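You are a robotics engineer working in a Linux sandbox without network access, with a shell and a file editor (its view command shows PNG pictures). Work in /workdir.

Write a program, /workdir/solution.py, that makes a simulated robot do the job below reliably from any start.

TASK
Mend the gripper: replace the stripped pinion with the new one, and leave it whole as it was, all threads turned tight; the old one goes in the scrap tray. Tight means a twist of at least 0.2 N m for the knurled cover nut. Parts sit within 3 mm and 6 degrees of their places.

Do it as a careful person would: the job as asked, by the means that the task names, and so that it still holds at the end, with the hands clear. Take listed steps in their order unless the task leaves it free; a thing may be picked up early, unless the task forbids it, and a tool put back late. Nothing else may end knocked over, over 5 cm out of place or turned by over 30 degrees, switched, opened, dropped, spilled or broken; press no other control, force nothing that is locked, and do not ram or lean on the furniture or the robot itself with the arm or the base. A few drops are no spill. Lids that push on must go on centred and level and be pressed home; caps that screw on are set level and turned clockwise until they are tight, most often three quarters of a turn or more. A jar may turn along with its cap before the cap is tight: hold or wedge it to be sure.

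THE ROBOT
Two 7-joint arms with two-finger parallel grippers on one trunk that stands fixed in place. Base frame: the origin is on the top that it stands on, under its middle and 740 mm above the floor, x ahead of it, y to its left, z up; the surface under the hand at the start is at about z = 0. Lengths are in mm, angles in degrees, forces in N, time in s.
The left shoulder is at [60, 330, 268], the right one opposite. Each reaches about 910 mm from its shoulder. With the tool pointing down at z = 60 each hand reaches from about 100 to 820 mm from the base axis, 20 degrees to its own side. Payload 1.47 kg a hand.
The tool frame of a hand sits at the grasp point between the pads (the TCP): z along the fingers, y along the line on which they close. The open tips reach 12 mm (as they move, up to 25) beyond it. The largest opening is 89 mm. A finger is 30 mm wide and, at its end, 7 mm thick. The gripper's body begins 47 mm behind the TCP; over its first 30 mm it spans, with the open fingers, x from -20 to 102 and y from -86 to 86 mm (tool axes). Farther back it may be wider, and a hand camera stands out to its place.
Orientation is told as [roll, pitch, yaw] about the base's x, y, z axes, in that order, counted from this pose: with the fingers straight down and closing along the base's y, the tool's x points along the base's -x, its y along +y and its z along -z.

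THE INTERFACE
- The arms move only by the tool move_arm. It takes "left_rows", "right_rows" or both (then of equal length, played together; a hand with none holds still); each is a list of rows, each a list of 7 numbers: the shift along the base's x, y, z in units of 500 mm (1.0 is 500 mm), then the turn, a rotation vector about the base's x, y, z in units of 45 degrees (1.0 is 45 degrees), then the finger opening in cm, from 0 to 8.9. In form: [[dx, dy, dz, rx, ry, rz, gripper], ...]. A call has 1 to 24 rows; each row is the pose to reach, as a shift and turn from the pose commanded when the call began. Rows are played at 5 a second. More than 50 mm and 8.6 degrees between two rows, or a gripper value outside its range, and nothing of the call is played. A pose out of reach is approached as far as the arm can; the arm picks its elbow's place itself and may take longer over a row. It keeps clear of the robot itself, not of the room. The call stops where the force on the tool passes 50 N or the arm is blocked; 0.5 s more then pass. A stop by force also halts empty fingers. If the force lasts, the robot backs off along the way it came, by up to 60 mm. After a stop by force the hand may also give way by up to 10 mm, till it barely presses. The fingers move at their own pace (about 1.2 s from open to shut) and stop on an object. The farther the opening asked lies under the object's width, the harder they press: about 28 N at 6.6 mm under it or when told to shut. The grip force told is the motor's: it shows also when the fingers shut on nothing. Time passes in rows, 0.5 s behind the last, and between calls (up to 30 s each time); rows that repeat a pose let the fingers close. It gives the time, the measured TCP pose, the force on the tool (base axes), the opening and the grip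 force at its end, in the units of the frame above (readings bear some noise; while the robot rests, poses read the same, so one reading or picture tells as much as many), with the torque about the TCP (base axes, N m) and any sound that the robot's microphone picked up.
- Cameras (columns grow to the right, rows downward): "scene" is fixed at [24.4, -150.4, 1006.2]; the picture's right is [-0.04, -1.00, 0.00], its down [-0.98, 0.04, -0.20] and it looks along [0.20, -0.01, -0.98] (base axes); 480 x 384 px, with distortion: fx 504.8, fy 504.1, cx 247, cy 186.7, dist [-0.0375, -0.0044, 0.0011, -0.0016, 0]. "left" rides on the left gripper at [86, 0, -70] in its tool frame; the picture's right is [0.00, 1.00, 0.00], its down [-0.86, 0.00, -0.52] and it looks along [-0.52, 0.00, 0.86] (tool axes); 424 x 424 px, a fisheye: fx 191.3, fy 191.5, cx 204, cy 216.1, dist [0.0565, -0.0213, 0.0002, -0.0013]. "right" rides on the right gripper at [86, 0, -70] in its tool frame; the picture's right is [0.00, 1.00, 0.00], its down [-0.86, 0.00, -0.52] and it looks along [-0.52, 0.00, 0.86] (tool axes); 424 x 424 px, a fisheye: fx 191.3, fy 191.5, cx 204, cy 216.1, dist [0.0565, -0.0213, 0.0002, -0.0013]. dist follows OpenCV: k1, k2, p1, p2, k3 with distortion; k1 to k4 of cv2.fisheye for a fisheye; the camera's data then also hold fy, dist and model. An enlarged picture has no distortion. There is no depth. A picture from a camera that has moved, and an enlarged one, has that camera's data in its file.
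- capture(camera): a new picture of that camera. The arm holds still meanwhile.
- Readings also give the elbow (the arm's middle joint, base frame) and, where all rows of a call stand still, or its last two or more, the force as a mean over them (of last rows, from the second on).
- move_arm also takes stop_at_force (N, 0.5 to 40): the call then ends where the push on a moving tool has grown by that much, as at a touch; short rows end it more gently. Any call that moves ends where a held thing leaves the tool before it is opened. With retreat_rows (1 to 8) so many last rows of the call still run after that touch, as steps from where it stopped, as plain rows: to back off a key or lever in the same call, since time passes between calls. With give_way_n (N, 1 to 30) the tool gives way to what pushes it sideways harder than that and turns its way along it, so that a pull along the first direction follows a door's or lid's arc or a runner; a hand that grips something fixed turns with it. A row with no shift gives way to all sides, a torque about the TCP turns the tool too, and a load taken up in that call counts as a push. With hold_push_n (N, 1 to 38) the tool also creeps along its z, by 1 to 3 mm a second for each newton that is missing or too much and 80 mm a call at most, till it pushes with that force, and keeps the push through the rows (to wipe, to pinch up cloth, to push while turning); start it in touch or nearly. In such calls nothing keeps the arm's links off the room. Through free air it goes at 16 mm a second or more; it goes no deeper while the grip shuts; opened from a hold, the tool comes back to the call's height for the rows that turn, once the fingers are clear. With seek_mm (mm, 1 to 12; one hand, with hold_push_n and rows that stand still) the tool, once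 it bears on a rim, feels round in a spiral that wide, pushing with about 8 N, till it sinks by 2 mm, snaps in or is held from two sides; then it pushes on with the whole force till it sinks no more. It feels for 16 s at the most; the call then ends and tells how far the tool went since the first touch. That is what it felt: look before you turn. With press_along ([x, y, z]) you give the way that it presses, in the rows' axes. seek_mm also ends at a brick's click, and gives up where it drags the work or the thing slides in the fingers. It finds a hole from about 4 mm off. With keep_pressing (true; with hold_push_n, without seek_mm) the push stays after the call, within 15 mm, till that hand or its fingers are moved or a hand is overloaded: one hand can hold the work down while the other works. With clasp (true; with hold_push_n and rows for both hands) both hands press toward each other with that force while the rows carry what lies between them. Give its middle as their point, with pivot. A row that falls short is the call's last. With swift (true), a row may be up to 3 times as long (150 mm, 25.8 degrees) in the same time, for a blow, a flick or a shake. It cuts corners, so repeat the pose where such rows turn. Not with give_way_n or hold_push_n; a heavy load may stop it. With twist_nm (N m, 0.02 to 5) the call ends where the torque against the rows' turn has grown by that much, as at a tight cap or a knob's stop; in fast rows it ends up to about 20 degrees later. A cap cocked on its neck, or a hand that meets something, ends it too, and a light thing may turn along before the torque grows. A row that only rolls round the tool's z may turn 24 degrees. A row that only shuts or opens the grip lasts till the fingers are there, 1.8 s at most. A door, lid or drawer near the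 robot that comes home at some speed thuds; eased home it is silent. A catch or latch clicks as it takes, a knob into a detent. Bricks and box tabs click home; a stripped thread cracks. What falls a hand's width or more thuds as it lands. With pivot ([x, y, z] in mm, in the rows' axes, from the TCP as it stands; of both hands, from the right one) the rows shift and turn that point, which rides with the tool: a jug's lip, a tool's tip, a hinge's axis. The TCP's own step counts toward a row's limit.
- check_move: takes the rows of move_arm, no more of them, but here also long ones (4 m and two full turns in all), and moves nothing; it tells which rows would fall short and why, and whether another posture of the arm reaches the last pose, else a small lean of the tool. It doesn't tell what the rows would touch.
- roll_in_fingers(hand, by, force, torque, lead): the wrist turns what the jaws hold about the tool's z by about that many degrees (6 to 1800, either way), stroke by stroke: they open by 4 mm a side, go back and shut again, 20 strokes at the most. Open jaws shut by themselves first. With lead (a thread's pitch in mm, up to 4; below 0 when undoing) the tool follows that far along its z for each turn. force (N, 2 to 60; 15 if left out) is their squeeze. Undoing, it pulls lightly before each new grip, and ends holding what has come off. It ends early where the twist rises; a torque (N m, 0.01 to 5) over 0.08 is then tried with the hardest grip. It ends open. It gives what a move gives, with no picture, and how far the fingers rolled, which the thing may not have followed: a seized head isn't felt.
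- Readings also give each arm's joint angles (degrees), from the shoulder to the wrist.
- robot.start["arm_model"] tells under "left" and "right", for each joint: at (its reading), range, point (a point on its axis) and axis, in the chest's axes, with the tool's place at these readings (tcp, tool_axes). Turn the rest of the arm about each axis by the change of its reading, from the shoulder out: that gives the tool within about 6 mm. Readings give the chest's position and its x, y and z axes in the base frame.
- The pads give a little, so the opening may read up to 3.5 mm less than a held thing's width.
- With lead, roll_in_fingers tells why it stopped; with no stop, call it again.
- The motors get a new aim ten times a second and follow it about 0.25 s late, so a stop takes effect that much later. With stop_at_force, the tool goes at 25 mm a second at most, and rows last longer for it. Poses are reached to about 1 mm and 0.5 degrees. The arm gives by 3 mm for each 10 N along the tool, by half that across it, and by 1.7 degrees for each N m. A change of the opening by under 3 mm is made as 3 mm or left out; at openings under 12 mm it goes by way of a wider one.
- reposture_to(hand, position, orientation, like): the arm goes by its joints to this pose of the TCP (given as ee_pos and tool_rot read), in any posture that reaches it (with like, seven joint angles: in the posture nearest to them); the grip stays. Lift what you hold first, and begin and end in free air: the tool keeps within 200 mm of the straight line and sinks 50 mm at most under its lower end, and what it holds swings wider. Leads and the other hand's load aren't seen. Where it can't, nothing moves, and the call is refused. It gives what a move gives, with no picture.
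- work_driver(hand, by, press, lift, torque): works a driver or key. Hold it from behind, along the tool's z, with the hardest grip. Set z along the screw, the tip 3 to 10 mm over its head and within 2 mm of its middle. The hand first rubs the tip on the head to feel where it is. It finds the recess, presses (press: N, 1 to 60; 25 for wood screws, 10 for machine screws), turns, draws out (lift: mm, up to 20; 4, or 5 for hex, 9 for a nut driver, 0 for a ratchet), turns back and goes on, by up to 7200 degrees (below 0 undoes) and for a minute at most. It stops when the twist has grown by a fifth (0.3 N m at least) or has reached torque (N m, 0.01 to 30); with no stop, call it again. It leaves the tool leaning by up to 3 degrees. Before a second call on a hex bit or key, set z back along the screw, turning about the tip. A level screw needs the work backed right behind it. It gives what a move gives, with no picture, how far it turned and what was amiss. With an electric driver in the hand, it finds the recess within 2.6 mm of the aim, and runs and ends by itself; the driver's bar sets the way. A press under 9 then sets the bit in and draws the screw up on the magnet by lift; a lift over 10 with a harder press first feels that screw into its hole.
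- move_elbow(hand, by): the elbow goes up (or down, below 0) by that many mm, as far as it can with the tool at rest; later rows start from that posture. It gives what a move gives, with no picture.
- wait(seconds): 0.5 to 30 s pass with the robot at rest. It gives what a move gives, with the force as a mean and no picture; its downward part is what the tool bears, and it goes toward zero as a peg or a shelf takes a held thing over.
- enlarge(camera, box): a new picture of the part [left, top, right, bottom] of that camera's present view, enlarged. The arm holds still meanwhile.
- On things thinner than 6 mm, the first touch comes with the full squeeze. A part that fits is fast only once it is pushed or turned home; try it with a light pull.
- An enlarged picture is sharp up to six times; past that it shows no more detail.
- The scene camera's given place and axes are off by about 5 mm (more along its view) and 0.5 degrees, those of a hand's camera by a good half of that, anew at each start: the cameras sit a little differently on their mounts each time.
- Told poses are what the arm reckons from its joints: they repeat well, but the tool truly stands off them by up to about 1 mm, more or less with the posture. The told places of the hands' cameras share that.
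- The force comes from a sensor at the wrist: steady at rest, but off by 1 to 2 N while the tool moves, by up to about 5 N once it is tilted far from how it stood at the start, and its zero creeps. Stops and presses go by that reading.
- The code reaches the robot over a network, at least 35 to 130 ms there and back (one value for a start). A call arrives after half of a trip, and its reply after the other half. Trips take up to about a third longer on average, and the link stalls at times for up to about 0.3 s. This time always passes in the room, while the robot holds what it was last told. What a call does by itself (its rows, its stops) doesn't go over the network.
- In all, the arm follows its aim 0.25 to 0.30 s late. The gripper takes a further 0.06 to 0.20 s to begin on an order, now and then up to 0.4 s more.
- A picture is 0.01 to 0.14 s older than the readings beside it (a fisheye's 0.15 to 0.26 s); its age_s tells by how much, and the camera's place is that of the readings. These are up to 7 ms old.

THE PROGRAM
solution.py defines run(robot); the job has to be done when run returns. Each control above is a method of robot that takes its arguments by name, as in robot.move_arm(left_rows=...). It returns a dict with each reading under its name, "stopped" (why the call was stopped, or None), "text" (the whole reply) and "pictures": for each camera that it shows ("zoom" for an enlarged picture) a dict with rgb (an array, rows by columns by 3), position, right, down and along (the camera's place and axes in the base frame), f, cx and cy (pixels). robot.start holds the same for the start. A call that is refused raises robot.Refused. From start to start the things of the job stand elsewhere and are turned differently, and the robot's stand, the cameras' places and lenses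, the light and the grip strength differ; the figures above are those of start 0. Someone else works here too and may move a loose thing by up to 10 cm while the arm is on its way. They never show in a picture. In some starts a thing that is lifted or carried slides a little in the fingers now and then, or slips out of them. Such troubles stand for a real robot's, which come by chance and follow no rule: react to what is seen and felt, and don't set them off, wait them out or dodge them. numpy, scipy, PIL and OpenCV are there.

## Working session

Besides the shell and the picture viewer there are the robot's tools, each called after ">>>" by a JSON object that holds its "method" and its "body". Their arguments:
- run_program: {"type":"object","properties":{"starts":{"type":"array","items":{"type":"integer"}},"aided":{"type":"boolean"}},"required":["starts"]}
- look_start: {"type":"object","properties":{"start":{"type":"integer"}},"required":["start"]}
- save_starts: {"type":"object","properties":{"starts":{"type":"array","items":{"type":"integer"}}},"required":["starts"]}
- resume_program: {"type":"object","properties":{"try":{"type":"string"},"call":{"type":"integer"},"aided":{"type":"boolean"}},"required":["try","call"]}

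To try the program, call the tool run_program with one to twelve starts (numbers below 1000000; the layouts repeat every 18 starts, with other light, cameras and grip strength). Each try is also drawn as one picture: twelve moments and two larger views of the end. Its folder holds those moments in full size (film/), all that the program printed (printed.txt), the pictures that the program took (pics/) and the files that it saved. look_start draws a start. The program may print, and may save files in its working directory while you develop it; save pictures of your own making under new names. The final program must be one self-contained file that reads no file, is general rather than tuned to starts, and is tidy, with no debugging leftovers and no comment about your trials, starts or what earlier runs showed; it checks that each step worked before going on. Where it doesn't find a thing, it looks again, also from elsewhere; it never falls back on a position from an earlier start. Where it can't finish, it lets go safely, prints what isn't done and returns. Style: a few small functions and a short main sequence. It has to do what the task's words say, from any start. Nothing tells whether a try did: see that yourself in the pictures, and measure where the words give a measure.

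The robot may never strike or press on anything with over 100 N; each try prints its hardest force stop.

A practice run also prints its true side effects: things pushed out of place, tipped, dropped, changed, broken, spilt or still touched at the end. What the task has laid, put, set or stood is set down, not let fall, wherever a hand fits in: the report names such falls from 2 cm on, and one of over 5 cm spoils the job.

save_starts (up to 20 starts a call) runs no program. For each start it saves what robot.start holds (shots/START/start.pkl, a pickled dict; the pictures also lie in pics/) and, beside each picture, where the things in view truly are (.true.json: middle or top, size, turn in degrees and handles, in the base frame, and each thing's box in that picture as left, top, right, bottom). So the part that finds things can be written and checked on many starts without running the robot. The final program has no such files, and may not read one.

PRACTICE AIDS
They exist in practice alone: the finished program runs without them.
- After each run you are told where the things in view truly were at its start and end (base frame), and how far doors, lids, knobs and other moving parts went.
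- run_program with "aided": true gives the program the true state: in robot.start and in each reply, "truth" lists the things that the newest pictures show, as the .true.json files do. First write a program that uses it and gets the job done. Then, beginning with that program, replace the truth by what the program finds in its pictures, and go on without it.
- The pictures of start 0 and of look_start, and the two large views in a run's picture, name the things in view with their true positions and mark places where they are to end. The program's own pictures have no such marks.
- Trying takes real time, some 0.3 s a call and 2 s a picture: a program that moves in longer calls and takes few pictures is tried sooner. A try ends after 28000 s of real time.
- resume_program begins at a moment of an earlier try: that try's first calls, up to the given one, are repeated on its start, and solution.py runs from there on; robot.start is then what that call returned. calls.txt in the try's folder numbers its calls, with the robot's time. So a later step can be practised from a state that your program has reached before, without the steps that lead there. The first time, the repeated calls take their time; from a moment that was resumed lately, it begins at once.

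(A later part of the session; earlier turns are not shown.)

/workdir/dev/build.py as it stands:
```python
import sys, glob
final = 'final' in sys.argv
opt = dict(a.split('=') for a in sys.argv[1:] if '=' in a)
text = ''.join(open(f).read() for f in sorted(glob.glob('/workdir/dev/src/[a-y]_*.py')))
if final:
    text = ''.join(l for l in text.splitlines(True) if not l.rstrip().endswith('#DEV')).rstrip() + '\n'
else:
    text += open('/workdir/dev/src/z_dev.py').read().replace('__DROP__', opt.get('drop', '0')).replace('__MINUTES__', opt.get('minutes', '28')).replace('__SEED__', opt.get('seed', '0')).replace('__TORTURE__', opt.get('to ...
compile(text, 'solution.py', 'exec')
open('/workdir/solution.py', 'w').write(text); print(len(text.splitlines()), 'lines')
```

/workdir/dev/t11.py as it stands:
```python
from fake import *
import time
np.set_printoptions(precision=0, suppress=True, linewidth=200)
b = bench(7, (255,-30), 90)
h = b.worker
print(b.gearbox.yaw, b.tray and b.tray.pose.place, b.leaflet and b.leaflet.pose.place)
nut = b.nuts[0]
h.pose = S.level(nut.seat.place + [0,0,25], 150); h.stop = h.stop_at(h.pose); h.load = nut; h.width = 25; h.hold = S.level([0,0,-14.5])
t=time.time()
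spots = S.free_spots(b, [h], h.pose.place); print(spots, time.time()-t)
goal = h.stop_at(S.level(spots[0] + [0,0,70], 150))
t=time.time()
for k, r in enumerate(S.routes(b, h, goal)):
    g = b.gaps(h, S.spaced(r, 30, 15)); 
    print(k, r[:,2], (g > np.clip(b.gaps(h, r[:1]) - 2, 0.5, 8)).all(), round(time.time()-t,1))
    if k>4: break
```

```bash
cd /workdir/dev; sed -n 1,300p src/d_job.py
```

```text
# ---------------------------------------------------------------- looking round

def overviews(bench, hand, centre):
    """Pictures from high up: from over the centre first, then from places round it."""
    for shift in ([0, 0, 0], [0, -170, 0], [0, 170, 0], [150, -170, 0], [150, 170, 0], [-100, 0, 0]):
        poses = [level(at_height(centre + shift, z), yaw) * level([ahead, 0, 0])
                 for yaw, ahead, z in product((0, 45, -45, 90, -90), (86, 0), (HIGH + 50, HIGH))]
        stops = [hand.stop_at(pose) for pose in poses if STRETCH - 30 < span(pose.place, hand.shoulder) < REACH[1]]
        try:
            travel(bench, hand, [stop for stop in stops if abs(hand.winding(stop)) < WRIST])
        except NoWay:
            continue
        yield hand.look()


def find_gearbox(bench):
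    """Its rough pose: from the first pictures, or else from new ones."""
    ahead = np.array([300.0, 0, 0])
    first = bench.robot.start['pictures']
    for pic in chain((first[name] for name in ('left', 'right', 'scene')),
                     *(overviews(bench, hand, ahead + [0, 150 * hand.sign, 0]) for hand in bench.hands)):
        pose = spot_gearbox(pic, ahead)
        if pose:
            return pose
    raise Trouble('the gripper to be mended is not to be seen')


def views_round(bench, hand, centre, radius, height=CRUISE, aside=0, hiders=()):
    """Enlarged pictures of a place, with the camera on different sides of it and past the hiders."""
    pics, outward = [], (centre - hand.shoulder) * FLAT
    easier = 75 * np.sign(STRETCH - span(outward, 0)) * outward / span(outward, 0)
    for winding, rise in ((-110, 40), (-35, 0), (40, 30), (115, 0)):
        poses = [level(at_height(centre + share * easier, z + rise), hand.easy_yaw(centre) + winding + off) * level([0, y, 0])
                 for share, y, z, off in product((0, 1, 2), (aside, -aside, 0), (height, CRUISE), (0, 20, -20, 40))]
        with suppress(NoWay):
            travel(bench, hand, [hand.stop_at(pose) for pose in poses if hand.reaches(pose.place)
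                                 and in_sight(pose(CAMERA_PLACE), centre[None], hiders).all()])
            pics.append(hand.look(centre, radius))
    return pics


def survey(bench):
    """Finds everything, chooses the arm that does the work and calibrates its camera."""
    for hand in bench.hands:
        hand.follow(with_height(hand.stop, HIGH + 70))
    bench.gearbox = find_gearbox(bench)
    if not bench.worker.reaches(bench.gearbox.place, STUD_OFFSET):
        bench.worker, bench.helper = bench.helper, bench.worker
    hand = bench.worker
    park(bench, bench.helper)
    for overview in overviews(bench, hand, bench.gearbox.place):
        bench.gearbox = spot_gearbox(overview, bench.gearbox.place) or bench.gearbox
        bench.leaflet = spot_leaflet(overview, bench.gearbox.place) or bench.leaflet
        bench.notice(overview)
        if bench.tray and bench.leaflet:
            break
    if not bench.tray:
        raise Trouble('the scrap tray is not to be seen')
    hand.fingers(60)
    hand.mount, bench.gearbox = calibrate(views_round(bench, hand, bench.gearbox.place, 75), bench.gearbox)
    hand.slack = 5
    dev_log('CAL', hand.mount, bench.gearbox.place, bench.gearbox.yaw, 'tray', bench.tray.pose.place, 'leaflet', bench.leaflet and bench.leaflet.pose.place)  #DEV
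    bench.list_parts()
    bench.notice(remounted(overview, hand.mount))


def sees(hand, part, reach):
    """Looks closely at where the part should be; true, and its pose is taken, if it stands there."""
    kind = part.kind
    pic = hand.look(part.pose.place - kind.height / 2 * UP, kind.half[1] + reach + 8)
    pose, score = measure(pic, kind, part.pose, reach, swing=min(kind.period / 2, 11.25))
    if score < GOOD_FIT or (kind is NUT and score < measure(pic, FLIPPED_NUT, pose, 5)[1]):
        return False
    part.pose = pose
    return True


def sits_at(hand, part, place):
    """Lets go of the part and looks closely at it; true if it sits at that place on the gearbox."""
    hand.open_for(part)
    hand.rise(50)
    pic = hand.look(place, part.kind.half[1] + 16)
    pose, score = measure(pic, part.kind, level(place, part.pose.yaw), 4, depth=14, swing=min(part.kind.period / 2, 6))
    if score > GOOD_FIT:
        part.pose = pose
    sight = (place - pic['position']) / np.linalg.norm(place - pic['position'])
    across, along = np.linalg.norm(np.cross(pose.place - place, sight)), (pose.place - place) @ sight
    dev_log('SITS', part.kind.name, 'across', across, 'along', along)  #DEV
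    if score < GOOD_FIT or across > 2 or abs(along) > 4:
        return False
    part.pose = level(place, pose.yaw)
    return True


def colour_masks(bench, hand, part, centre, radius, **viewpoint):
    """Views of a place from several sides, and where each shows the part's colour on no other part."""
    pics = views_round(bench, hand, centre, radius, **viewpoint)
    if len(pics) < 2:
        raise NoWay(f'the {hand.side} camera cannot be brought round the {part.kind.name}')
    table = TopView(hand.look(), centre).table
    views = [TopView(pic, centre, 1.2 * radius, radius / 120, table) for pic in pics]
    others = [Box(box.pose, np.add(box.half, 1.5)).corners() for other in bench.parts
              if other.pose and other is not part and bench.cover not in (part, other)
              for box in boxes_at(other.pose, other.kind.solids)]
    paper = [Box(bench.leaflet.pose, np.add(LEAFLET_HALF, 5))] if bench.leaflet else []
    tint = np.add(part.kind.tint, [[0, 0], [bench.in_tray(centre), 0]])    # the tray reddens what lies in it
    return views, [view.mask(tint) & ~view.mask(TRAY_TINT) & ~view.silhouette(others) & view.in_sight(paper, down_to=0)
                   for view in views]


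def locate(bench, hand, part):
    """Looks from afar, then closely, round where the part should be; true, and its pose is taken, if it lies there anyhow."""
    kind, centre = part.kind, at_height(part.pose.place, 50)
    places = (grid(centre * FLAT, 125, 5).reshape(-1, 1, 3) + np.arange(5, 125, 5)[:, None] * UP).reshape(-1, 3)
    places = places[np.all([box.distance(places) > 9 for box in bench.posts + [bench.leaflet] if box], axis=0)]
    centre = densest(*colour_masks(bench, hand, part, centre, 160), 2 * kind.half[1], places)
    if centre is None:
        return False
    hiders = [box for box in bench.hiders(part) if box.distance(centre) > 0]
    views, masks = colour_masks(bench, hand, part, centre, 1.3 * kind.half[1] + 20, height=centre[2] + 90, aside=120, hiders=hiders)
    pose = lying_pose(views, masks, hiders, kind, centre, bench.floor(centre))
    part.pose = pose or part.pose
    return bool(pose)


def guesses(bench, hand, part):
    """Where to look for a part: where it was, wherever a wider view shows something like it, and on the gearbox."""
    centre = bench.gearbox.place
    if part.pose:
        centre = part.pose.place
        yield part.pose
    for pic in chain(overviews(bench, hand, centre), overviews(bench, hand, bench.gearbox.place)):
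        bench.notice(pic)
        yield from bench.sightings(pic, part)[:2]
    yield part.seat


# ---------------------------------------------------------------- handling

def square_grips(bench, hand, part):
    """The stops at which the upright hand takes the standing part, the best first: the cover lengthwise if there is room."""
    def stops(step, backs):
        poses = any_yaw(part.pose.place + part.kind.grip * UP, step, part.pose.yaw)
        return ranked(bench, hand, [pose * level([back, 0, 0]) for back in backs for pose in poses], but=part)

    if part is bench.cover:
        yield from stops(180, [0])
    yield from stops(7.5, [0, -6] if part is bench.new else [0])


def righting(body, kind, hold):
    """How far from upright, at the best, a hand with these points can stand a part that is held so; its lean and height then."""
    options = []
    for lean in LEANS:
        pose, fingers = leaning(lean) * hold, leaning(lean)(body)[:, 2].min()
        fall = kind.lowest(pose) - fingers
        options.append((pose.tilt + 0.05 * abs(lean) + 5 * max(fall - 12, 0), lean, -fingers - min(fall, 0)))
    return min(options)


def leaning_grips(bench, hand, part, anyhow=False):
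    """The stops at which the hand takes the part however it lies, across its handle or anyhow, those first that right it."""
    handle, body = boxes_at(part.pose, [part.handle])[0], hand.body_points()
    across, along, axis = handle.pose.turn.as_matrix().T
    lines = turned(np.arange(0, 360, 7.5)).apply([0, 1, 0])
    skews = abs(lines @ axis) if handle.round else np.linalg.norm(np.cross(lines, across), axis=1)
    yaws = np.arange(0, 360, 15) if anyhow and handle.round else 7.5 * np.flatnonzero(skews < skews.min() + 0.15)
    shifts = ((-8, 6), (8, 6), (0, 6)) if anyhow else ((0, 0), (0, 6))
    poses = []
    for end, lean, (aside, extra) in product([0] if handle.round else [-38, 0, 38], (0, -20, 20, -30, 40, 60), shifts):
        point = handle.pose.place + end * along
        sink = leaning(lean)([[15, 0, -25], [-15, 0, -25]])[:, 2].min()
        offset = leaning(lean) * level([aside - 15 * np.sin(np.radians(lean)), 0, 14 + extra])
        offset.place[2] = max(offset.place[2], handle.corners()[:, 2].min() + 2 - point[2] - sink)
        poses += [level(point, yaw) * offset for yaw in yaws]

    def effort(stop):
        hold = pose_at(stop).inverse() * part.pose
        return max(righting(body, part.kind, hold)[0], 20) // 15, hold.tilt // 15

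    stops = ranked(bench, hand, poses, but=part)
    yield from sorted((stop for stop in stops if all(np.linalg.norm(stop - bad) > 15 for bad in bench.bad_grips)), key=effort)


def close_in(hand, goal):
    """Advances the open fingers to the stop or until they touch; false if that is well short of it."""
    hand.follow(backed(goal, 30))
    if not hand.follow(goal, step=4, stop_at_force=6):
        return True
    near = np.linalg.norm((hand.stop - goal)[:3]) < 7
    hand.follow(backed(hand.stop, 2 if near else 40))
    return near


def reach_for(bench, hand, part):
    """Brings the open fingers round the standing part; false if it does not stand where it was thought to."""
    def grips():
        return chain(square_grips(bench, hand, part), leaning_grips(bench, hand, part))

    part.makeshift = None
    hand.open_for(part)
    with suppress(NoWay):
        travel(bench, hand, (with_height(backed(stop, 50), CRUISE) for stop in grips()))
        if sees(hand, part, 16):
            seen = part.pose
            goal = travel(bench, hand, grips(), hover=50, but=part)
            return sees(hand, part, 5) and close_in(hand, moved_to(goal, goal[:3] + part.pose.place - seen.place))
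    return False


def reach_for_fallen(bench, hand, part):
    """The same for a part that has been seen to lie any way up, on the table or on something."""
    kind, pose = part.kind, part.pose
    if pose.tilt < 15 and kind.lowest(pose) < bench.floor(pose.place) + 3:
        part.pose = bench.standing(kind, pose.place, pose.yaw)
        if reach_for(bench, hand, part):
            return True
        part.pose = pose
    handles = [kind.solids[-1], kind.bulk] if pose.tilt < 40 and kind is not NUT else [kind.bulk]
    for anyhow, part.makeshift in product((False, True), handles):
        hand.open_for(part)
        with suppress(NoWay):
            bench.bad_grips.append(travel(bench, hand, leaning_grips(bench, hand, part, anyhow), hover=50, but=part))
            return close_in(hand, bench.bad_grips[-1])
    raise NoWay(f'the {hand.side} hand cannot get at the {kind.name}')


def lift(hand, part):
    """Draws the gripped part up, the way the hand came; false if a light pull does not free it."""
    hold = hand.pose.inverse() * part.pose
    hand.load, hand.hold = part, Pose(hold.place * [1, 0, 1], hold.turn)
    start, way = hand.stop, 45 if hand.stop[4] else part.kind.entry + 7
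    if hand.is_held_back() or hand.follow(backed(hand.stop, way), step=4, stop_at_force=12):
        hand.follow(start, step=4, stop_at_force=12)
        hand.load = None
    return hand.load is part


def pick_up(bench, hand, part):
    """Picks the part up from about where it is thought to be; false if it is not there or does not come."""
    for _ in range(TRIES):
        if part.pose.tilt > 0.1 or not reach_for(bench, hand, part):
            believed = part.pose
            bench.notice(hand.look())
            if part.pose is not believed and hand.reaches(part.pose.place):
                continue
            if not hand.reaches(part.pose.place) or not locate(bench, hand, part):
                break
            if not reach_for_fallen(bench, hand, part):
                continue
        if hand.shut_on(part) and lift(hand, part):
            return True
        hand.fingers(max(hand.width, part.width) + 2 * hand.slack)
    return False


def take(bench, hand, part):
    """Finds the part and picks it up. What lies out of the hand's reach, the other arm brings nearer."""
    for guess in islice(guesses(bench, hand, part), 2 * TRIES):
        part.pose = guess
        if hand is bench.worker and not hand.reaches(guess.place):
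            with_helper(bench, part, set_between)
        with suppress(NoWay):
            if pick_up(bench, hand, part):
                return
    raise Trouble(f'the {part.kind.name} could not be picked up')


def carry(bench, hand, part, deliver):
    """Takes the part and delivers it. One that is lost on the way is taken again; one that had toppled is first stood up."""
    for _ in range(2 * TRIES):
        try:
            if hand.load is not part:
                take(bench, hand, part)
            if (part.makeshift or hand.hold.tilt > 4) and deliver is not to_tray:
                set_aside(bench, hand)
            elif deliver(bench, hand):
                return
        except Slipped as slip:
            print(slip)
    raise Trouble(f'the {part.kind.name} could not be brought to its place')


def with_helper(bench, part, deliver):
    withdraw(bench, bench.worker)
    carry(bench, bench.helper, part, deliver)
    withdraw(bench, bench.helper)
    park(bench, bench.helper)


def hover_over(bench, hand, spots, height, but=None):
    """Brings the held part that high over the first of the spots on which it can be stood; returns the stop for that."""
    _, lean, depth = righting(hand.body_points(with_load=False), hand.load.kind, hand.hold)
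    offset = Pose(-at_height((leaning(lean) * hand.hold)(hand.load.kind.bulk[0]), -depth), pitched(lean))
    stops = (ranked(bench, hand, [pose * offset for pose in any_yaw(spot)], but)[:12 if lean else 6] for spot in spots)
    return travel(bench, hand, chain.from_iterable(stops), height, but)


def set_down(bench, hand, goal):
    """Lowers the held part until it touches and lets go; true if it is then seen standing there."""
```

```bash
cd /workdir/dev; sed -n 300,570p src/d_job.py; cat src/z_dev.py
```

```text
    """Lowers the held part until it touches and lets go; true if it is then seen standing there."""
    hand.follow(raised(goal, 16), step=28)
    if not hand.follow(raised(goal, -15), step=1.5, stop_at_force=3):
        raise Trouble(f'the {hand.load.kind.name} does not come to stand')
    part = hand.release()
    part.pose = bench.standing(part.kind, part.pose.place, part.pose.yaw)
    hand.follow(backed(hand.stop, 50))
    return sees(hand, part, 10)


def free_spots(bench, hands, near):
    """Places on the table that these hands reach with ease, with much room and near that place, the best first."""
    spots = grid(at_height(bench.gearbox.place, 0), 400, 20).reshape(-1, 3)
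    apart = [span(spots, hand.pose.place) > 270 for hand in bench.hands if not hand.load]
    spots = spots[np.all([spots[:, 0] > 90, *apart, *(hand.reaches(spots, 35) for hand in hands)], axis=0)]
    cramped = sum(np.maximum(STRETCH - span(spots, hand.shoulder), 0) for hand in hands)
    short_of_tray = in_sight(at_height(near, 0), spots, [bench.tray])
    merit = np.minimum(bench.room(spots), 110) - 0.1 * span(spots, near) - 0.2 * cramped + 30 * short_of_tray
    return spots[np.argsort(-merit)[:80:8]]


def set_aside(bench, hand, hands=None):
    for _ in range(TRIES):
        goal = hover_over(bench, hand, free_spots(bench, hands or [hand], hand.pose.place), LOW)
        bench.notice(hand.look())
        if bench.gaps(hand, [goal]).min() > 0:
            return set_down(bench, hand, goal)
    raise Trouble(f'there is no room for the {hand.load.kind.name}')


def set_between(bench, hand):
    return set_aside(bench, hand, bench.hands)


def is_scrapped(bench, hand):
    """Whether a view from above shows the old pinion in the tray."""
    for pic in islice(overviews(bench, hand, bench.tray.pose.place), 2):
        bench.notice(pic)
        if any(bench.in_tray(pose.place) for pose in bench.sightings(pic, bench.old)):
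            return True
    return False


def to_tray(bench, hand):
    for _ in range(TRIES):
        spots = [at_height(bench.tray.pose([x, y, 0]), TRAY_FLOOR) for x, y in product((0, 15, -15), (0, 30, -30))]
        goal = hover_over(bench, hand, [spot for spot in spots if hand.reaches(spot)], 100, but=bench.tray)
        bench.tray = spot_tray(hand.look(), goal[:3]) or bench.tray
        if bench.in_tray(goal[:3], 26):
            return set_down(bench, hand, goal) or is_scrapped(bench, hand)
    raise Trouble('the scrap tray is not to be found')


def see_hold(hand):
    """Measures how the part lies in the fingers; false if it does not show upright."""
    kind, guess = hand.load.kind, hand.pose * hand.hold
    pic = hand.look(guess.place - kind.height / 2 * UP, kind.half[1] + 14)
    pose, score = measure(pic, replace(kind, outline=kind.shaded), guess, 4, depth=8, swing=4 * (kind is COVER),
                          hiders=boxes_at(hand.pose, hand.solids()[:2]))
    dev_log('HOLD', hand.hold.place, hand.hold.yaw, '->', (hand.pose.inverse() * pose).place, (hand.pose.inverse() * pose).yaw)  #DEV
    if score > GOOD_FIT:
        hold = hand.pose.inverse() * pose
        hand.hold = level(hold.place, hold.yaw)
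    return score > GOOD_FIT


def touch_down(hand, goal):
    """Lowers the held part until it touches; returns how far over the goal the hand then is."""
    hand.follow(with_height(hand.stop, goal[2] - 5), step=1.2, stop_at_force=5)
    dev_log('TOUCH', hand.load.kind.name, 'off', hand.stop - goal)  #DEV
    return hand.stop[2] - goal[2]


def feel_home(hand, goal):
    """Lowers the held part, feeling for its shaft or studs and for the gaps of the racks; true if it goes on."""
    kind = hand.load.kind
    if touch_down(hand, goal) > 0.65 * kind.entry:
        hand.seek()
        dev_log('SEEK', kind.name, 'off', hand.stop - goal)  #DEV
    for yaw in (4, -8, 12, -16, 20):
        if kind is NEW_PINION and abs(hand.stop[2] - goal[2] - RACK_HEIGHT) < 3:
            hand.follow(hand.stop_for(hand.pose * hand.hold * level(2 * UP, yaw)))
            touch_down(hand, goal)
    return hand.stop[2] - goal[2] < 0.65 * kind.entry


def put_on(bench, hand, fit):
    """Brings the held part over its seat and fits it from there; if that fails, the part is set aside."""
    part, kind = hand.load, hand.load.kind
    seats = any_yaw(part.seat.place, max(kind.period, 15), part.seat.yaw)
    stops = ranked(bench, hand, [seat * hand.hold.inverse() for seat in seats])
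    hovers = [raised(stop, kind.entry + 16) for stop in stops
              if abs(hand.winding(stop)) < WRIST - FIRST_TURN * (kind is NUT) and bench.gaps(hand, [stop], with_load=False).min() > 0]
    if hovers:
        hover = travel(bench, hand, hovers)
        seat = level(part.seat.place, (pose_at(hover) * hand.hold).yaw)
        for _ in range(3):
            if not see_hold(hand):
                break
            goal = hand.stop_for(seat)
            hand.follow(raised(goal, kind.entry + 8))
            hand.follow(raised(goal, kind.entry + 3))
            if fit(hand, goal):
                return True
            hand.follow(with_height(hand.stop, hover[2]), step=8)
    set_aside(bench, hand)
    return False


def to_seat(bench, hand):
    """Puts the held pinion or cover on; true if it is then seen to sit there."""
    part = hand.load
    return put_on(bench, hand, feel_home) and sits_at(hand, hand.release(), part.seat.place)


# ---------------------------------------------------------------- the nuts

def new_grip(hand, nut, turns, direction):
    """Grips the nut, so many turns up its thread, wound back for a stroke in that direction; returns its length."""
    top = at_height(nut.seat.place, COVER_TOP + THREAD_PITCH * np.clip(turns, 0, THREAD_TURNS))
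    nut.pose = level(top)
    hand.open_for(nut)
    hand.roll(-direction * hand.roll_room(-direction))
    hand.follow(moved_to(hand.stop, top + NUT.grip * UP))
    stroke = hand.roll_room(direction)
    if not hand.shut_on(nut) or stroke < 150:
        raise Trouble('the nut cannot be turned')
    return stroke


def unscrew(bench, nut):
    """Turns the nut until a light pull lifts it, and keeps it in the fingers."""
    hand, turns = bench.worker, 0.0
    if not any(reach_for(bench, hand, nut) for _ in range(TRIES)):
        raise Trouble('the nut cannot be gripped')
    for _ in range(STROKES):
        stroke = new_grip(hand, nut, turns, 1)
        hand.roll(stroke)
        turns += stroke / 360
        nut.pose = level(hand.pose.place - NUT.grip * UP)
        if turns > THREAD_TURNS - 0.1 and lift(hand, nut):
            return
    raise Trouble('the nut does not come off')


def start_thread(hand, goal):
    """Feels the held nut onto its stud and gives it a first turn; lets go, and is true, if it then withstands a pull."""
    touch_down(hand, goal)
    hand.seek()
    dev_log('SEEK nut off', hand.stop - goal)  #DEV
    hand.follow(hand.stop_for(hand.pose * hand.hold * level(np.zeros(3), -FIRST_TURN)))
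    if not hand.is_held_back():
        return False
    nut = hand.release()
    hand.follow(moved_to(hand.stop, nut.seat.place + NUT.grip * UP))
    return True


def to_stud(bench, hand):
    return put_on(bench, hand, start_thread)


def run_down(hand, nut):
    """Turns the started nut until it bears on the cover; false if it never does."""
    turns = THREAD_TURNS
    for _ in range(STROKES):
        stroke = new_grip(hand, nut, turns, -1)
        hand.rise(-THREAD_PITCH)
        if hand.roll(-stroke, twist_nm=0.13):
            dev_log('BEARS in the stroke from', turns)  #DEV
            return True
        turns -= stroke / 360
        if turns < -2:
            break
    return False


def tighten(hand, nut):
    """Turns the nut until the pads slip, then grips it anew; true if it withstands a tight twist."""
    hand.roll(55 - new_grip(hand, nut, 0, -1), twist_nm=TOO_TIGHT)
    hand.open_for(nut)
    hand.rest()
    idle = hand.twist
    hand.shut_on(nut)
    hand.rest()
    dev_log('TWIST idle', idle, 'gripped', hand.twist)  #DEV
    return hand.roll(-48, pace=4, twist_nm=max(TIGHT + idle - hand.twist, 0.1))


def fit_nut(bench, nut):
    """Puts the nut on and screws it down; true if it ends on the cover and tight."""
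    hand = bench.worker
    for _ in range(TRIES):
        carry(bench, hand, nut, to_stud)
        tight = run_down(hand, nut) and any(tighten(hand, nut) for _ in range(TRIES))
        if sits_at(hand, nut, at_height(nut.seat.place, COVER_TOP)):
            return tight
        unscrew(bench, nut)
    return False


# ---------------------------------------------------------------- the job

def take_off_nuts(bench):
    for nut in bench.nuts:
        try:
            unscrew(bench, nut)
        except Slipped as slip:
            print(slip)
        carry(bench, bench.worker, nut, set_aside)


def take_off_cover(bench):
    carry(bench, bench.worker, bench.cover, set_aside)


def scrap_old_pinion(bench):
    try:
        carry(bench, bench.worker, bench.old, to_tray)
    except NoWay:
        carry(bench, bench.worker, bench.old, set_between)
        with_helper(bench, bench.old, to_tray)


def fit_new_pinion(bench):
    carry(bench, bench.worker, bench.new, to_seat)


def fit_cover(bench):
    carry(bench, bench.worker, bench.cover, to_seat)


def fit_nuts(bench):
    if not all([fit_nut(bench, nut) for nut in bench.nuts]):
        raise Trouble('a nut does not get tight')


def check_tray(bench):
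    if not is_scrapped(bench, bench.worker):
        scrap_old_pinion(bench)


def let_go(bench):
    """Sets down whatever is still held and takes the hands away."""
    for hand in bench.hands:
        try:
            if hand.load:
                set_aside(bench, hand)
            if hand is bench.worker and bench.gearbox:
                hand.fingers(min(hand.width + 10, 89))
                withdraw(bench, hand)
        except (Trouble, bench.robot.Refused) as trouble:
            print(f'The {hand.side} hand could not be taken away: {trouble}')


def run(robot):
    robot = DevRobot(robot)  #DEV
    bench = Bench(robot)
    steps = [survey, take_off_nuts, take_off_cover, scrap_old_pinion, fit_new_pinion, fit_cover, fit_nuts, check_tray]
    try:
        while steps:
            dev_log('==== STEP', steps[0].__name__)  #DEV
            steps[0](bench)
            steps.pop(0)
    except (Trouble, robot.Refused) as trouble:
        dev_trace()  #DEV
        print(f'Stopped: {trouble}. Not done:', ', '.join(step.__name__.replace('_', ' ') for step in steps))
    let_go(bench)

import pickle, traceback, time
np.set_printoptions(precision=2, suppress=True, linewidth=200)
_LOG = open('log.txt', 'w'); _N = [0]; _TRUTH = [None]
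DEV_LIMIT = 2000; _T0 = time.time()
class Watchdog(BaseException):
    pass
def dev_log(*a):
    print(*[round(float(x), 2) if isinstance(x, (float, np.floating)) else x for x in a], file=_LOG, flush=True)
def dev_trace():
    dev_log(traceback.format_exc())
class DevRobot:
    def __init__(self, robot):
        self._r, self.start, self.Refused, self._n, self._t0 = robot, robot.start, robot.Refused, 0, robot.start['t']
    def __getattr__(self, name):
        def call(**kw):
            self._n += 1
            d = getattr(self._r, name)(**kw)
            if 'truth' in d and name in ('capture', 'enlarge'): _TRUTH[0] = d['truth']
            if name == 'capture':
                pickle.dump(d['pictures'], open(f'wide{self._n:04d}.pkl', 'wb'))
            if name == 'check_move':
                if 'every row is in reach' not in d['text']: dev_log(f'  [{self._n} check]', d['text'][:200].replace('\n', ' '))
            elif name in ('move_arm', 'reposture_to'):
                s = kw.get('hand') or ('left' if 'left_rows' in kw else 'right')
                extra = [l[:150] for l in d['text'].split('\n') if l and not l.startswith(('t:', 'left_', 'right_', 'chest', 'hardest press', 'stops so far')) and 'allow a turn' not in l]
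                rows = kw.get(s + '_rows', [[0] * 7]); g = {k: round(v, 2) for k, v in kw.items() if k in ('twist_nm', 'stop_at_force', 'seek_mm')}
                dev_log(f"  [{self._n} {s[0]} n{len(rows)} o{rows[-1][6] * 10:.0f} {g or ''}] t={d['t']} {d[s+'_ee_pos']} r={d[s+'_tool_rot']} w={d[s+'_width']} g={d[s+'_grasp_force']} F={d[s+'_contact_force']} Tz={d[s+'_wrist_torque'][2]} J={[round(v) for v in d[s+'_joint angles']]} j7={d[s+'_joint angles'][6]} E={[round(v) for v in d[s+'_elbow']]}", *extra)
            if d.get('t', 0) - self._t0 > DEV_LIMIT or self._n > 1.3 * DEV_LIMIT or time.time() - _T0 > 60 * __MINUTES__:
                dev_trace(); raise Watchdog()
            return d
        return call
def dev_truth(kind, pose):
    tr = _TRUTH[0]
    if not tr: return ''
    things = tr if isinstance(tr, list) else [t for v in tr.values() for t in (v['things'] if isinstance(v, dict) else v)]
    word = {'nut': 'cover nut', 'cover': 'gear cover', 'closed gearbox': 'gear cover'}.get(kind.name, kind.name)
    like = [t for t in things if word in t['name'] and 'centre' in t]
    if not like: return 'TRUE -'
    t = min(like, key=lambda t: span(t['centre'], pose.place))
    return f"TRUE {t['centre'][:2]} top {t['foot_top_z'][1]} yaw {t['yaw']} tilt {t['tilt']}"
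def dev_fit(pic, kind, guess, pose, score, outline, options):
    _N[0] += 1; name = f"fit{_N[0]:03d}"
    dev_log('FIT', name, kind.name, 'guess', guess.place, guess.yaw, '->', pose.place, pose.yaw, 'score', score, dev_truth(kind, pose))
    flat = lambda p: (p.place, p.turn.as_quat())
    options = dict(options, hiders=[(flat(b.pose), b.half) for b in options.get('hiders', ())])
    pickle.dump(dict(pic=pic, kind=kind.name, guess=flat(guess), pose=flat(pose), options=options), open(name + '.pkl', 'wb'))
    im = pic['rgb'][:, :, ::-1].copy()
    for p in project(pic, pose(outline[:, 0])):
        if np.isfinite(p).all() and abs(p).max() < 2000: cv2.circle(im, tuple(int(v) for v in p * 16), 12, (0, 0, 255), -1, cv2.LINE_AA, 4)
    cv2.putText(im, f'{kind.name} {score:.2f}', (3, 30), 0, 0.5, (0, 255, 255), 1)
    cv2.imwrite(name + '.jpg', im)


def dev_lying(views, masks, kind, pose, shares, guess, floor, hiders, funs):
    _N[0] += 1; name = f"lie{_N[0]:03d}"
    centre = pose([0, 0, -kind.height / 2])
    dev_log('LYING', name, kind.name, 'centre', centre, 'tilt', pose.tilt, 'axis', pose.turn.apply(UP), 'yaw', pose.yaw, 'low', kind.lowest(pose), 'shares', np.array(shares), np.array(funs), dev_truth(kind, level(centre)))
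    pickle.dump(dict(views=[dict(tint=v.tint.astype(np.float16), eye=v.eye, corner=v.points[0, 0], cell=v.cell) for v in views], masks=masks, hiders=[((b.pose.place, b.pose.turn.as_quat()), b.half) for b in hiders], kind=kind.name, centre=guess, floor=floor, truth=dev_truth(kind, level(centre))), open(name + '.pkl', 'wb'))
    tiles = []
    for view, mask in zip(views, masks):
        t = np.nan_to_num(view.tint)
        im = np.clip(np.stack([110 - 150 * t[..., 1], 110 + 0 * t[..., 0], 110 + 150 * t[..., 0]], -1), 0, 255).astype(np.uint8)
        im[mask > 0] = 255
        for box in boxes_at(pose, kind.solids):
            cv2.polylines(im, [cv2.convexHull((16 * view.cells(box.corners())).astype(np.int32))], True, (0, 0, 255), 1, cv2.LINE_AA, 4)
        tiles.append(im)
    cv2.imwrite(name + '.jpg', np.hstack(tiles))

DEV_DROP = __DROP__
_play, _RNG, _DROPS = Hand.play, [None], [0]
def dev_play(self, path, **guards):
    if _RNG[0] is None: _RNG[0] = np.random.default_rng(int(self.robot.start['pictures']['left']['rgb'].sum()) + __SEED__)
    rng = _RNG[0]
    if self.load and not guards and len(path) > 9 and self.hold.tilt < 4 and abs(np.array(path)[:, :2] - self.stop[:2]).max() > 40 \
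            and not getattr(self.load, 'spared', 0) and rng.random() < DEV_DROP:
        seat = _BENCH[0].gearbox.place
        near = [k for k in range(1, len(path)) if 15 < span(path[k][:3], seat) < 95]
        k = rng.choice(near) if near and rng.random() < 0.7 else rng.integers(1, len(path))
        _play(self, path[:k + 1])
        part, lean = self.load, rng.choice([0, 0, 0, 40, 60, -30])
        if lean:
            up = [raised(self.stop, 25), raised(self.stop, 25) + [0, 0, 0, 0, lean]]
            if _BENCH[0].gaps(self, spaced(up, 10, 5)).min() > 4 and self.can_follow(up): self.follow(*up)
            else: lean = 0
        dev_log('DEVDROP', part.kind.name, self.stop, 'lean', lean)
        part.spared = 1
        rows = lambda o: {self.side + '_rows': [[0, 0, 0, 0, 0, 0, o / 10]] * 2}
        self.robot.move_arm(**rows(self.width + 14))
        return self.read(self.robot.move_arm(**rows(0)))
    return _play(self, path, **guards)
_BENCH = [None]
if DEV_DROP:
    Hand.play = dev_play
    _init, _carry = Bench.__init__, carry
    def dev_init(self, robot): _init(self, robot); _BENCH[0] = self
    def carry(bench, hand, part, deliver):
        part.spared = 0
        _carry(bench, hand, part, deliver)
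    Bench.__init__ = dev_init
    DEV_LIMIT = 3500

DEV_TORTURE = '__TORTURE__'
if int(DEV_TORTURE):
    DEV_LIMIT = 4000
    _ARMED = [None]
    def torture_play(self, path, **guards):
        if _ARMED[0] is not None and self.load and not guards:
            steps = np.cumsum(np.linalg.norm(np.diff(np.array([self.stop, *path])[:, :3], axis=0), axis=1))
            if steps[-1] < _ARMED[0]:
                _ARMED[0] -= steps[-1]
            else:
                k = int((steps < _ARMED[0]).sum()); _ARMED[0] = None
                rows = self.rows(path[:k + 4]); key = self.side + '_rows'
                rows[key] += [list(rows[key][-1])]
                for row in rows[key][k:]: row[6] = (self.width + 8) / 10
                dev_log('DEVDROP', self.load.kind.name, path[k])
                self.robot.move_arm(**rows)
                return self.read(self.robot.move_arm(**{key: [[0] * 7] * 2}))
        return _play(self, path, **guards)
    Hand.play = torture_play
    def torture(bench, part):
        hand, rng = bench.worker, np.random.default_rng(int(bench.robot.start['pictures']['left']['rgb'].sum()) + __SEED__ + bench.parts.index(part))
        def throw(bench, hand):
            seats = any_yaw(part.seat.place, max(part.kind.period, 15), part.seat.yaw)
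            travel(bench, hand, [raised(s, part.kind.entry + 16) for s in ranked(bench, hand, [seat * hand.hold.inverse() for seat in seats])])
            _ARMED[0] = rng.uniform(0, 110)
            try: set_aside(bench, hand)
            except Slipped: pass
            _ARMED[0] = None
            return True
        try:
            carry(bench, hand, part, set_aside if hand.load is not part else lambda b, h: True) if part is bench.new else None
            if DEV_TORTURE[bench.parts.index(part)] == '0': carry(bench, hand, part, set_aside)
            count = int(str(DEV_TORTURE)[bench.parts.index(part)])
            for k in range(count):
                carry(bench, hand, part, throw)
                t0 = bench.robot.wait(seconds=0.5)['t']
                carry(bench, hand, part, (to_tray if part is bench.old else set_aside) if k == count - 1 else lambda b, h: see_hold(h) or set_aside(b, h) and False)
                dev_log('RESULT ok', part.kind.name, round(bench.robot.wait(seconds=0.5)['t'] - t0))
        except (Trouble, bench.robot.Refused) as trouble:
            dev_trace(); dev_log('RESULT failed', part.kind.name, trouble); print('failed', part.kind.name, trouble)
            if hand.load: hand.release()
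            hand.fingers(min(hand.width + 10, 89)); hand.follow(backed(hand.stop, 20), stop_at_force=10)
            return False
        return True
    def run(robot):
        bench = Bench(DevRobot(robot)); survey(bench)
        for nut in bench.nuts:
            try: unscrew(bench, nut)
            except Slipped: pass
            torture(bench, nut)
        if torture(bench, bench.cover):
            torture(bench, bench.old); torture(bench, bench.new)
```

```bash
cd /workdir/dev; cp -r src src_bak_037; python3 build.py torture=00122 seed=7 minutes=40 && timeout 300 python3 t11.py | tail -15
```

```text
1657 lines
 [115. -10.   0.]
 [115.  30.   0.]
 [155. 110.   0.]
 [375. 350.   0.]
 [355. 350.   0.]
 [455. 350.   0.]
 [335. 350.   0.]
 [175.  70.   0.]
 [315. 370.   0.]] 0.003724813461303711
0 [139. 139. 138. 138. 138. 133. 128. 106. 106. 106. 106. 106.  73.  70.  70.  70.  70.  70.  70.  70.  70.  70.] True 0.3
1 [139. 139. 138. 138. 138. 138. 133. 133. 133. 128. 124. 106. 106. 106.  91.  70.  70.  70.  70.  70.  70.  70.] True 0.3
2 [139. 139. 138. 138. 138. 133. 133. 128. 106. 106. 106. 106.  95.  70.  70.  70.  70.  70.  70.  70.  70.  70.] True 0.4
3 [139. 139. 138. 138. 138. 133. 133. 126. 106. 106. 106. 106.  97.  97.  97.  70.  70.  70.  70.  70.  70.  70.] True 0.4
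4 [139. 139. 138. 138. 138. 134. 133. 133. 127. 124. 124. 107. 106.  99.  74.  74.  70.  70.  70.  70.  70.  70.] True 0.5
5 [139. 139. 138. 138. 138. 138. 134. 133. 133. 125. 106. 106. 106. 106. 106. 106. 106. 106.  70.  70.  70.  70.] True 0.6
```

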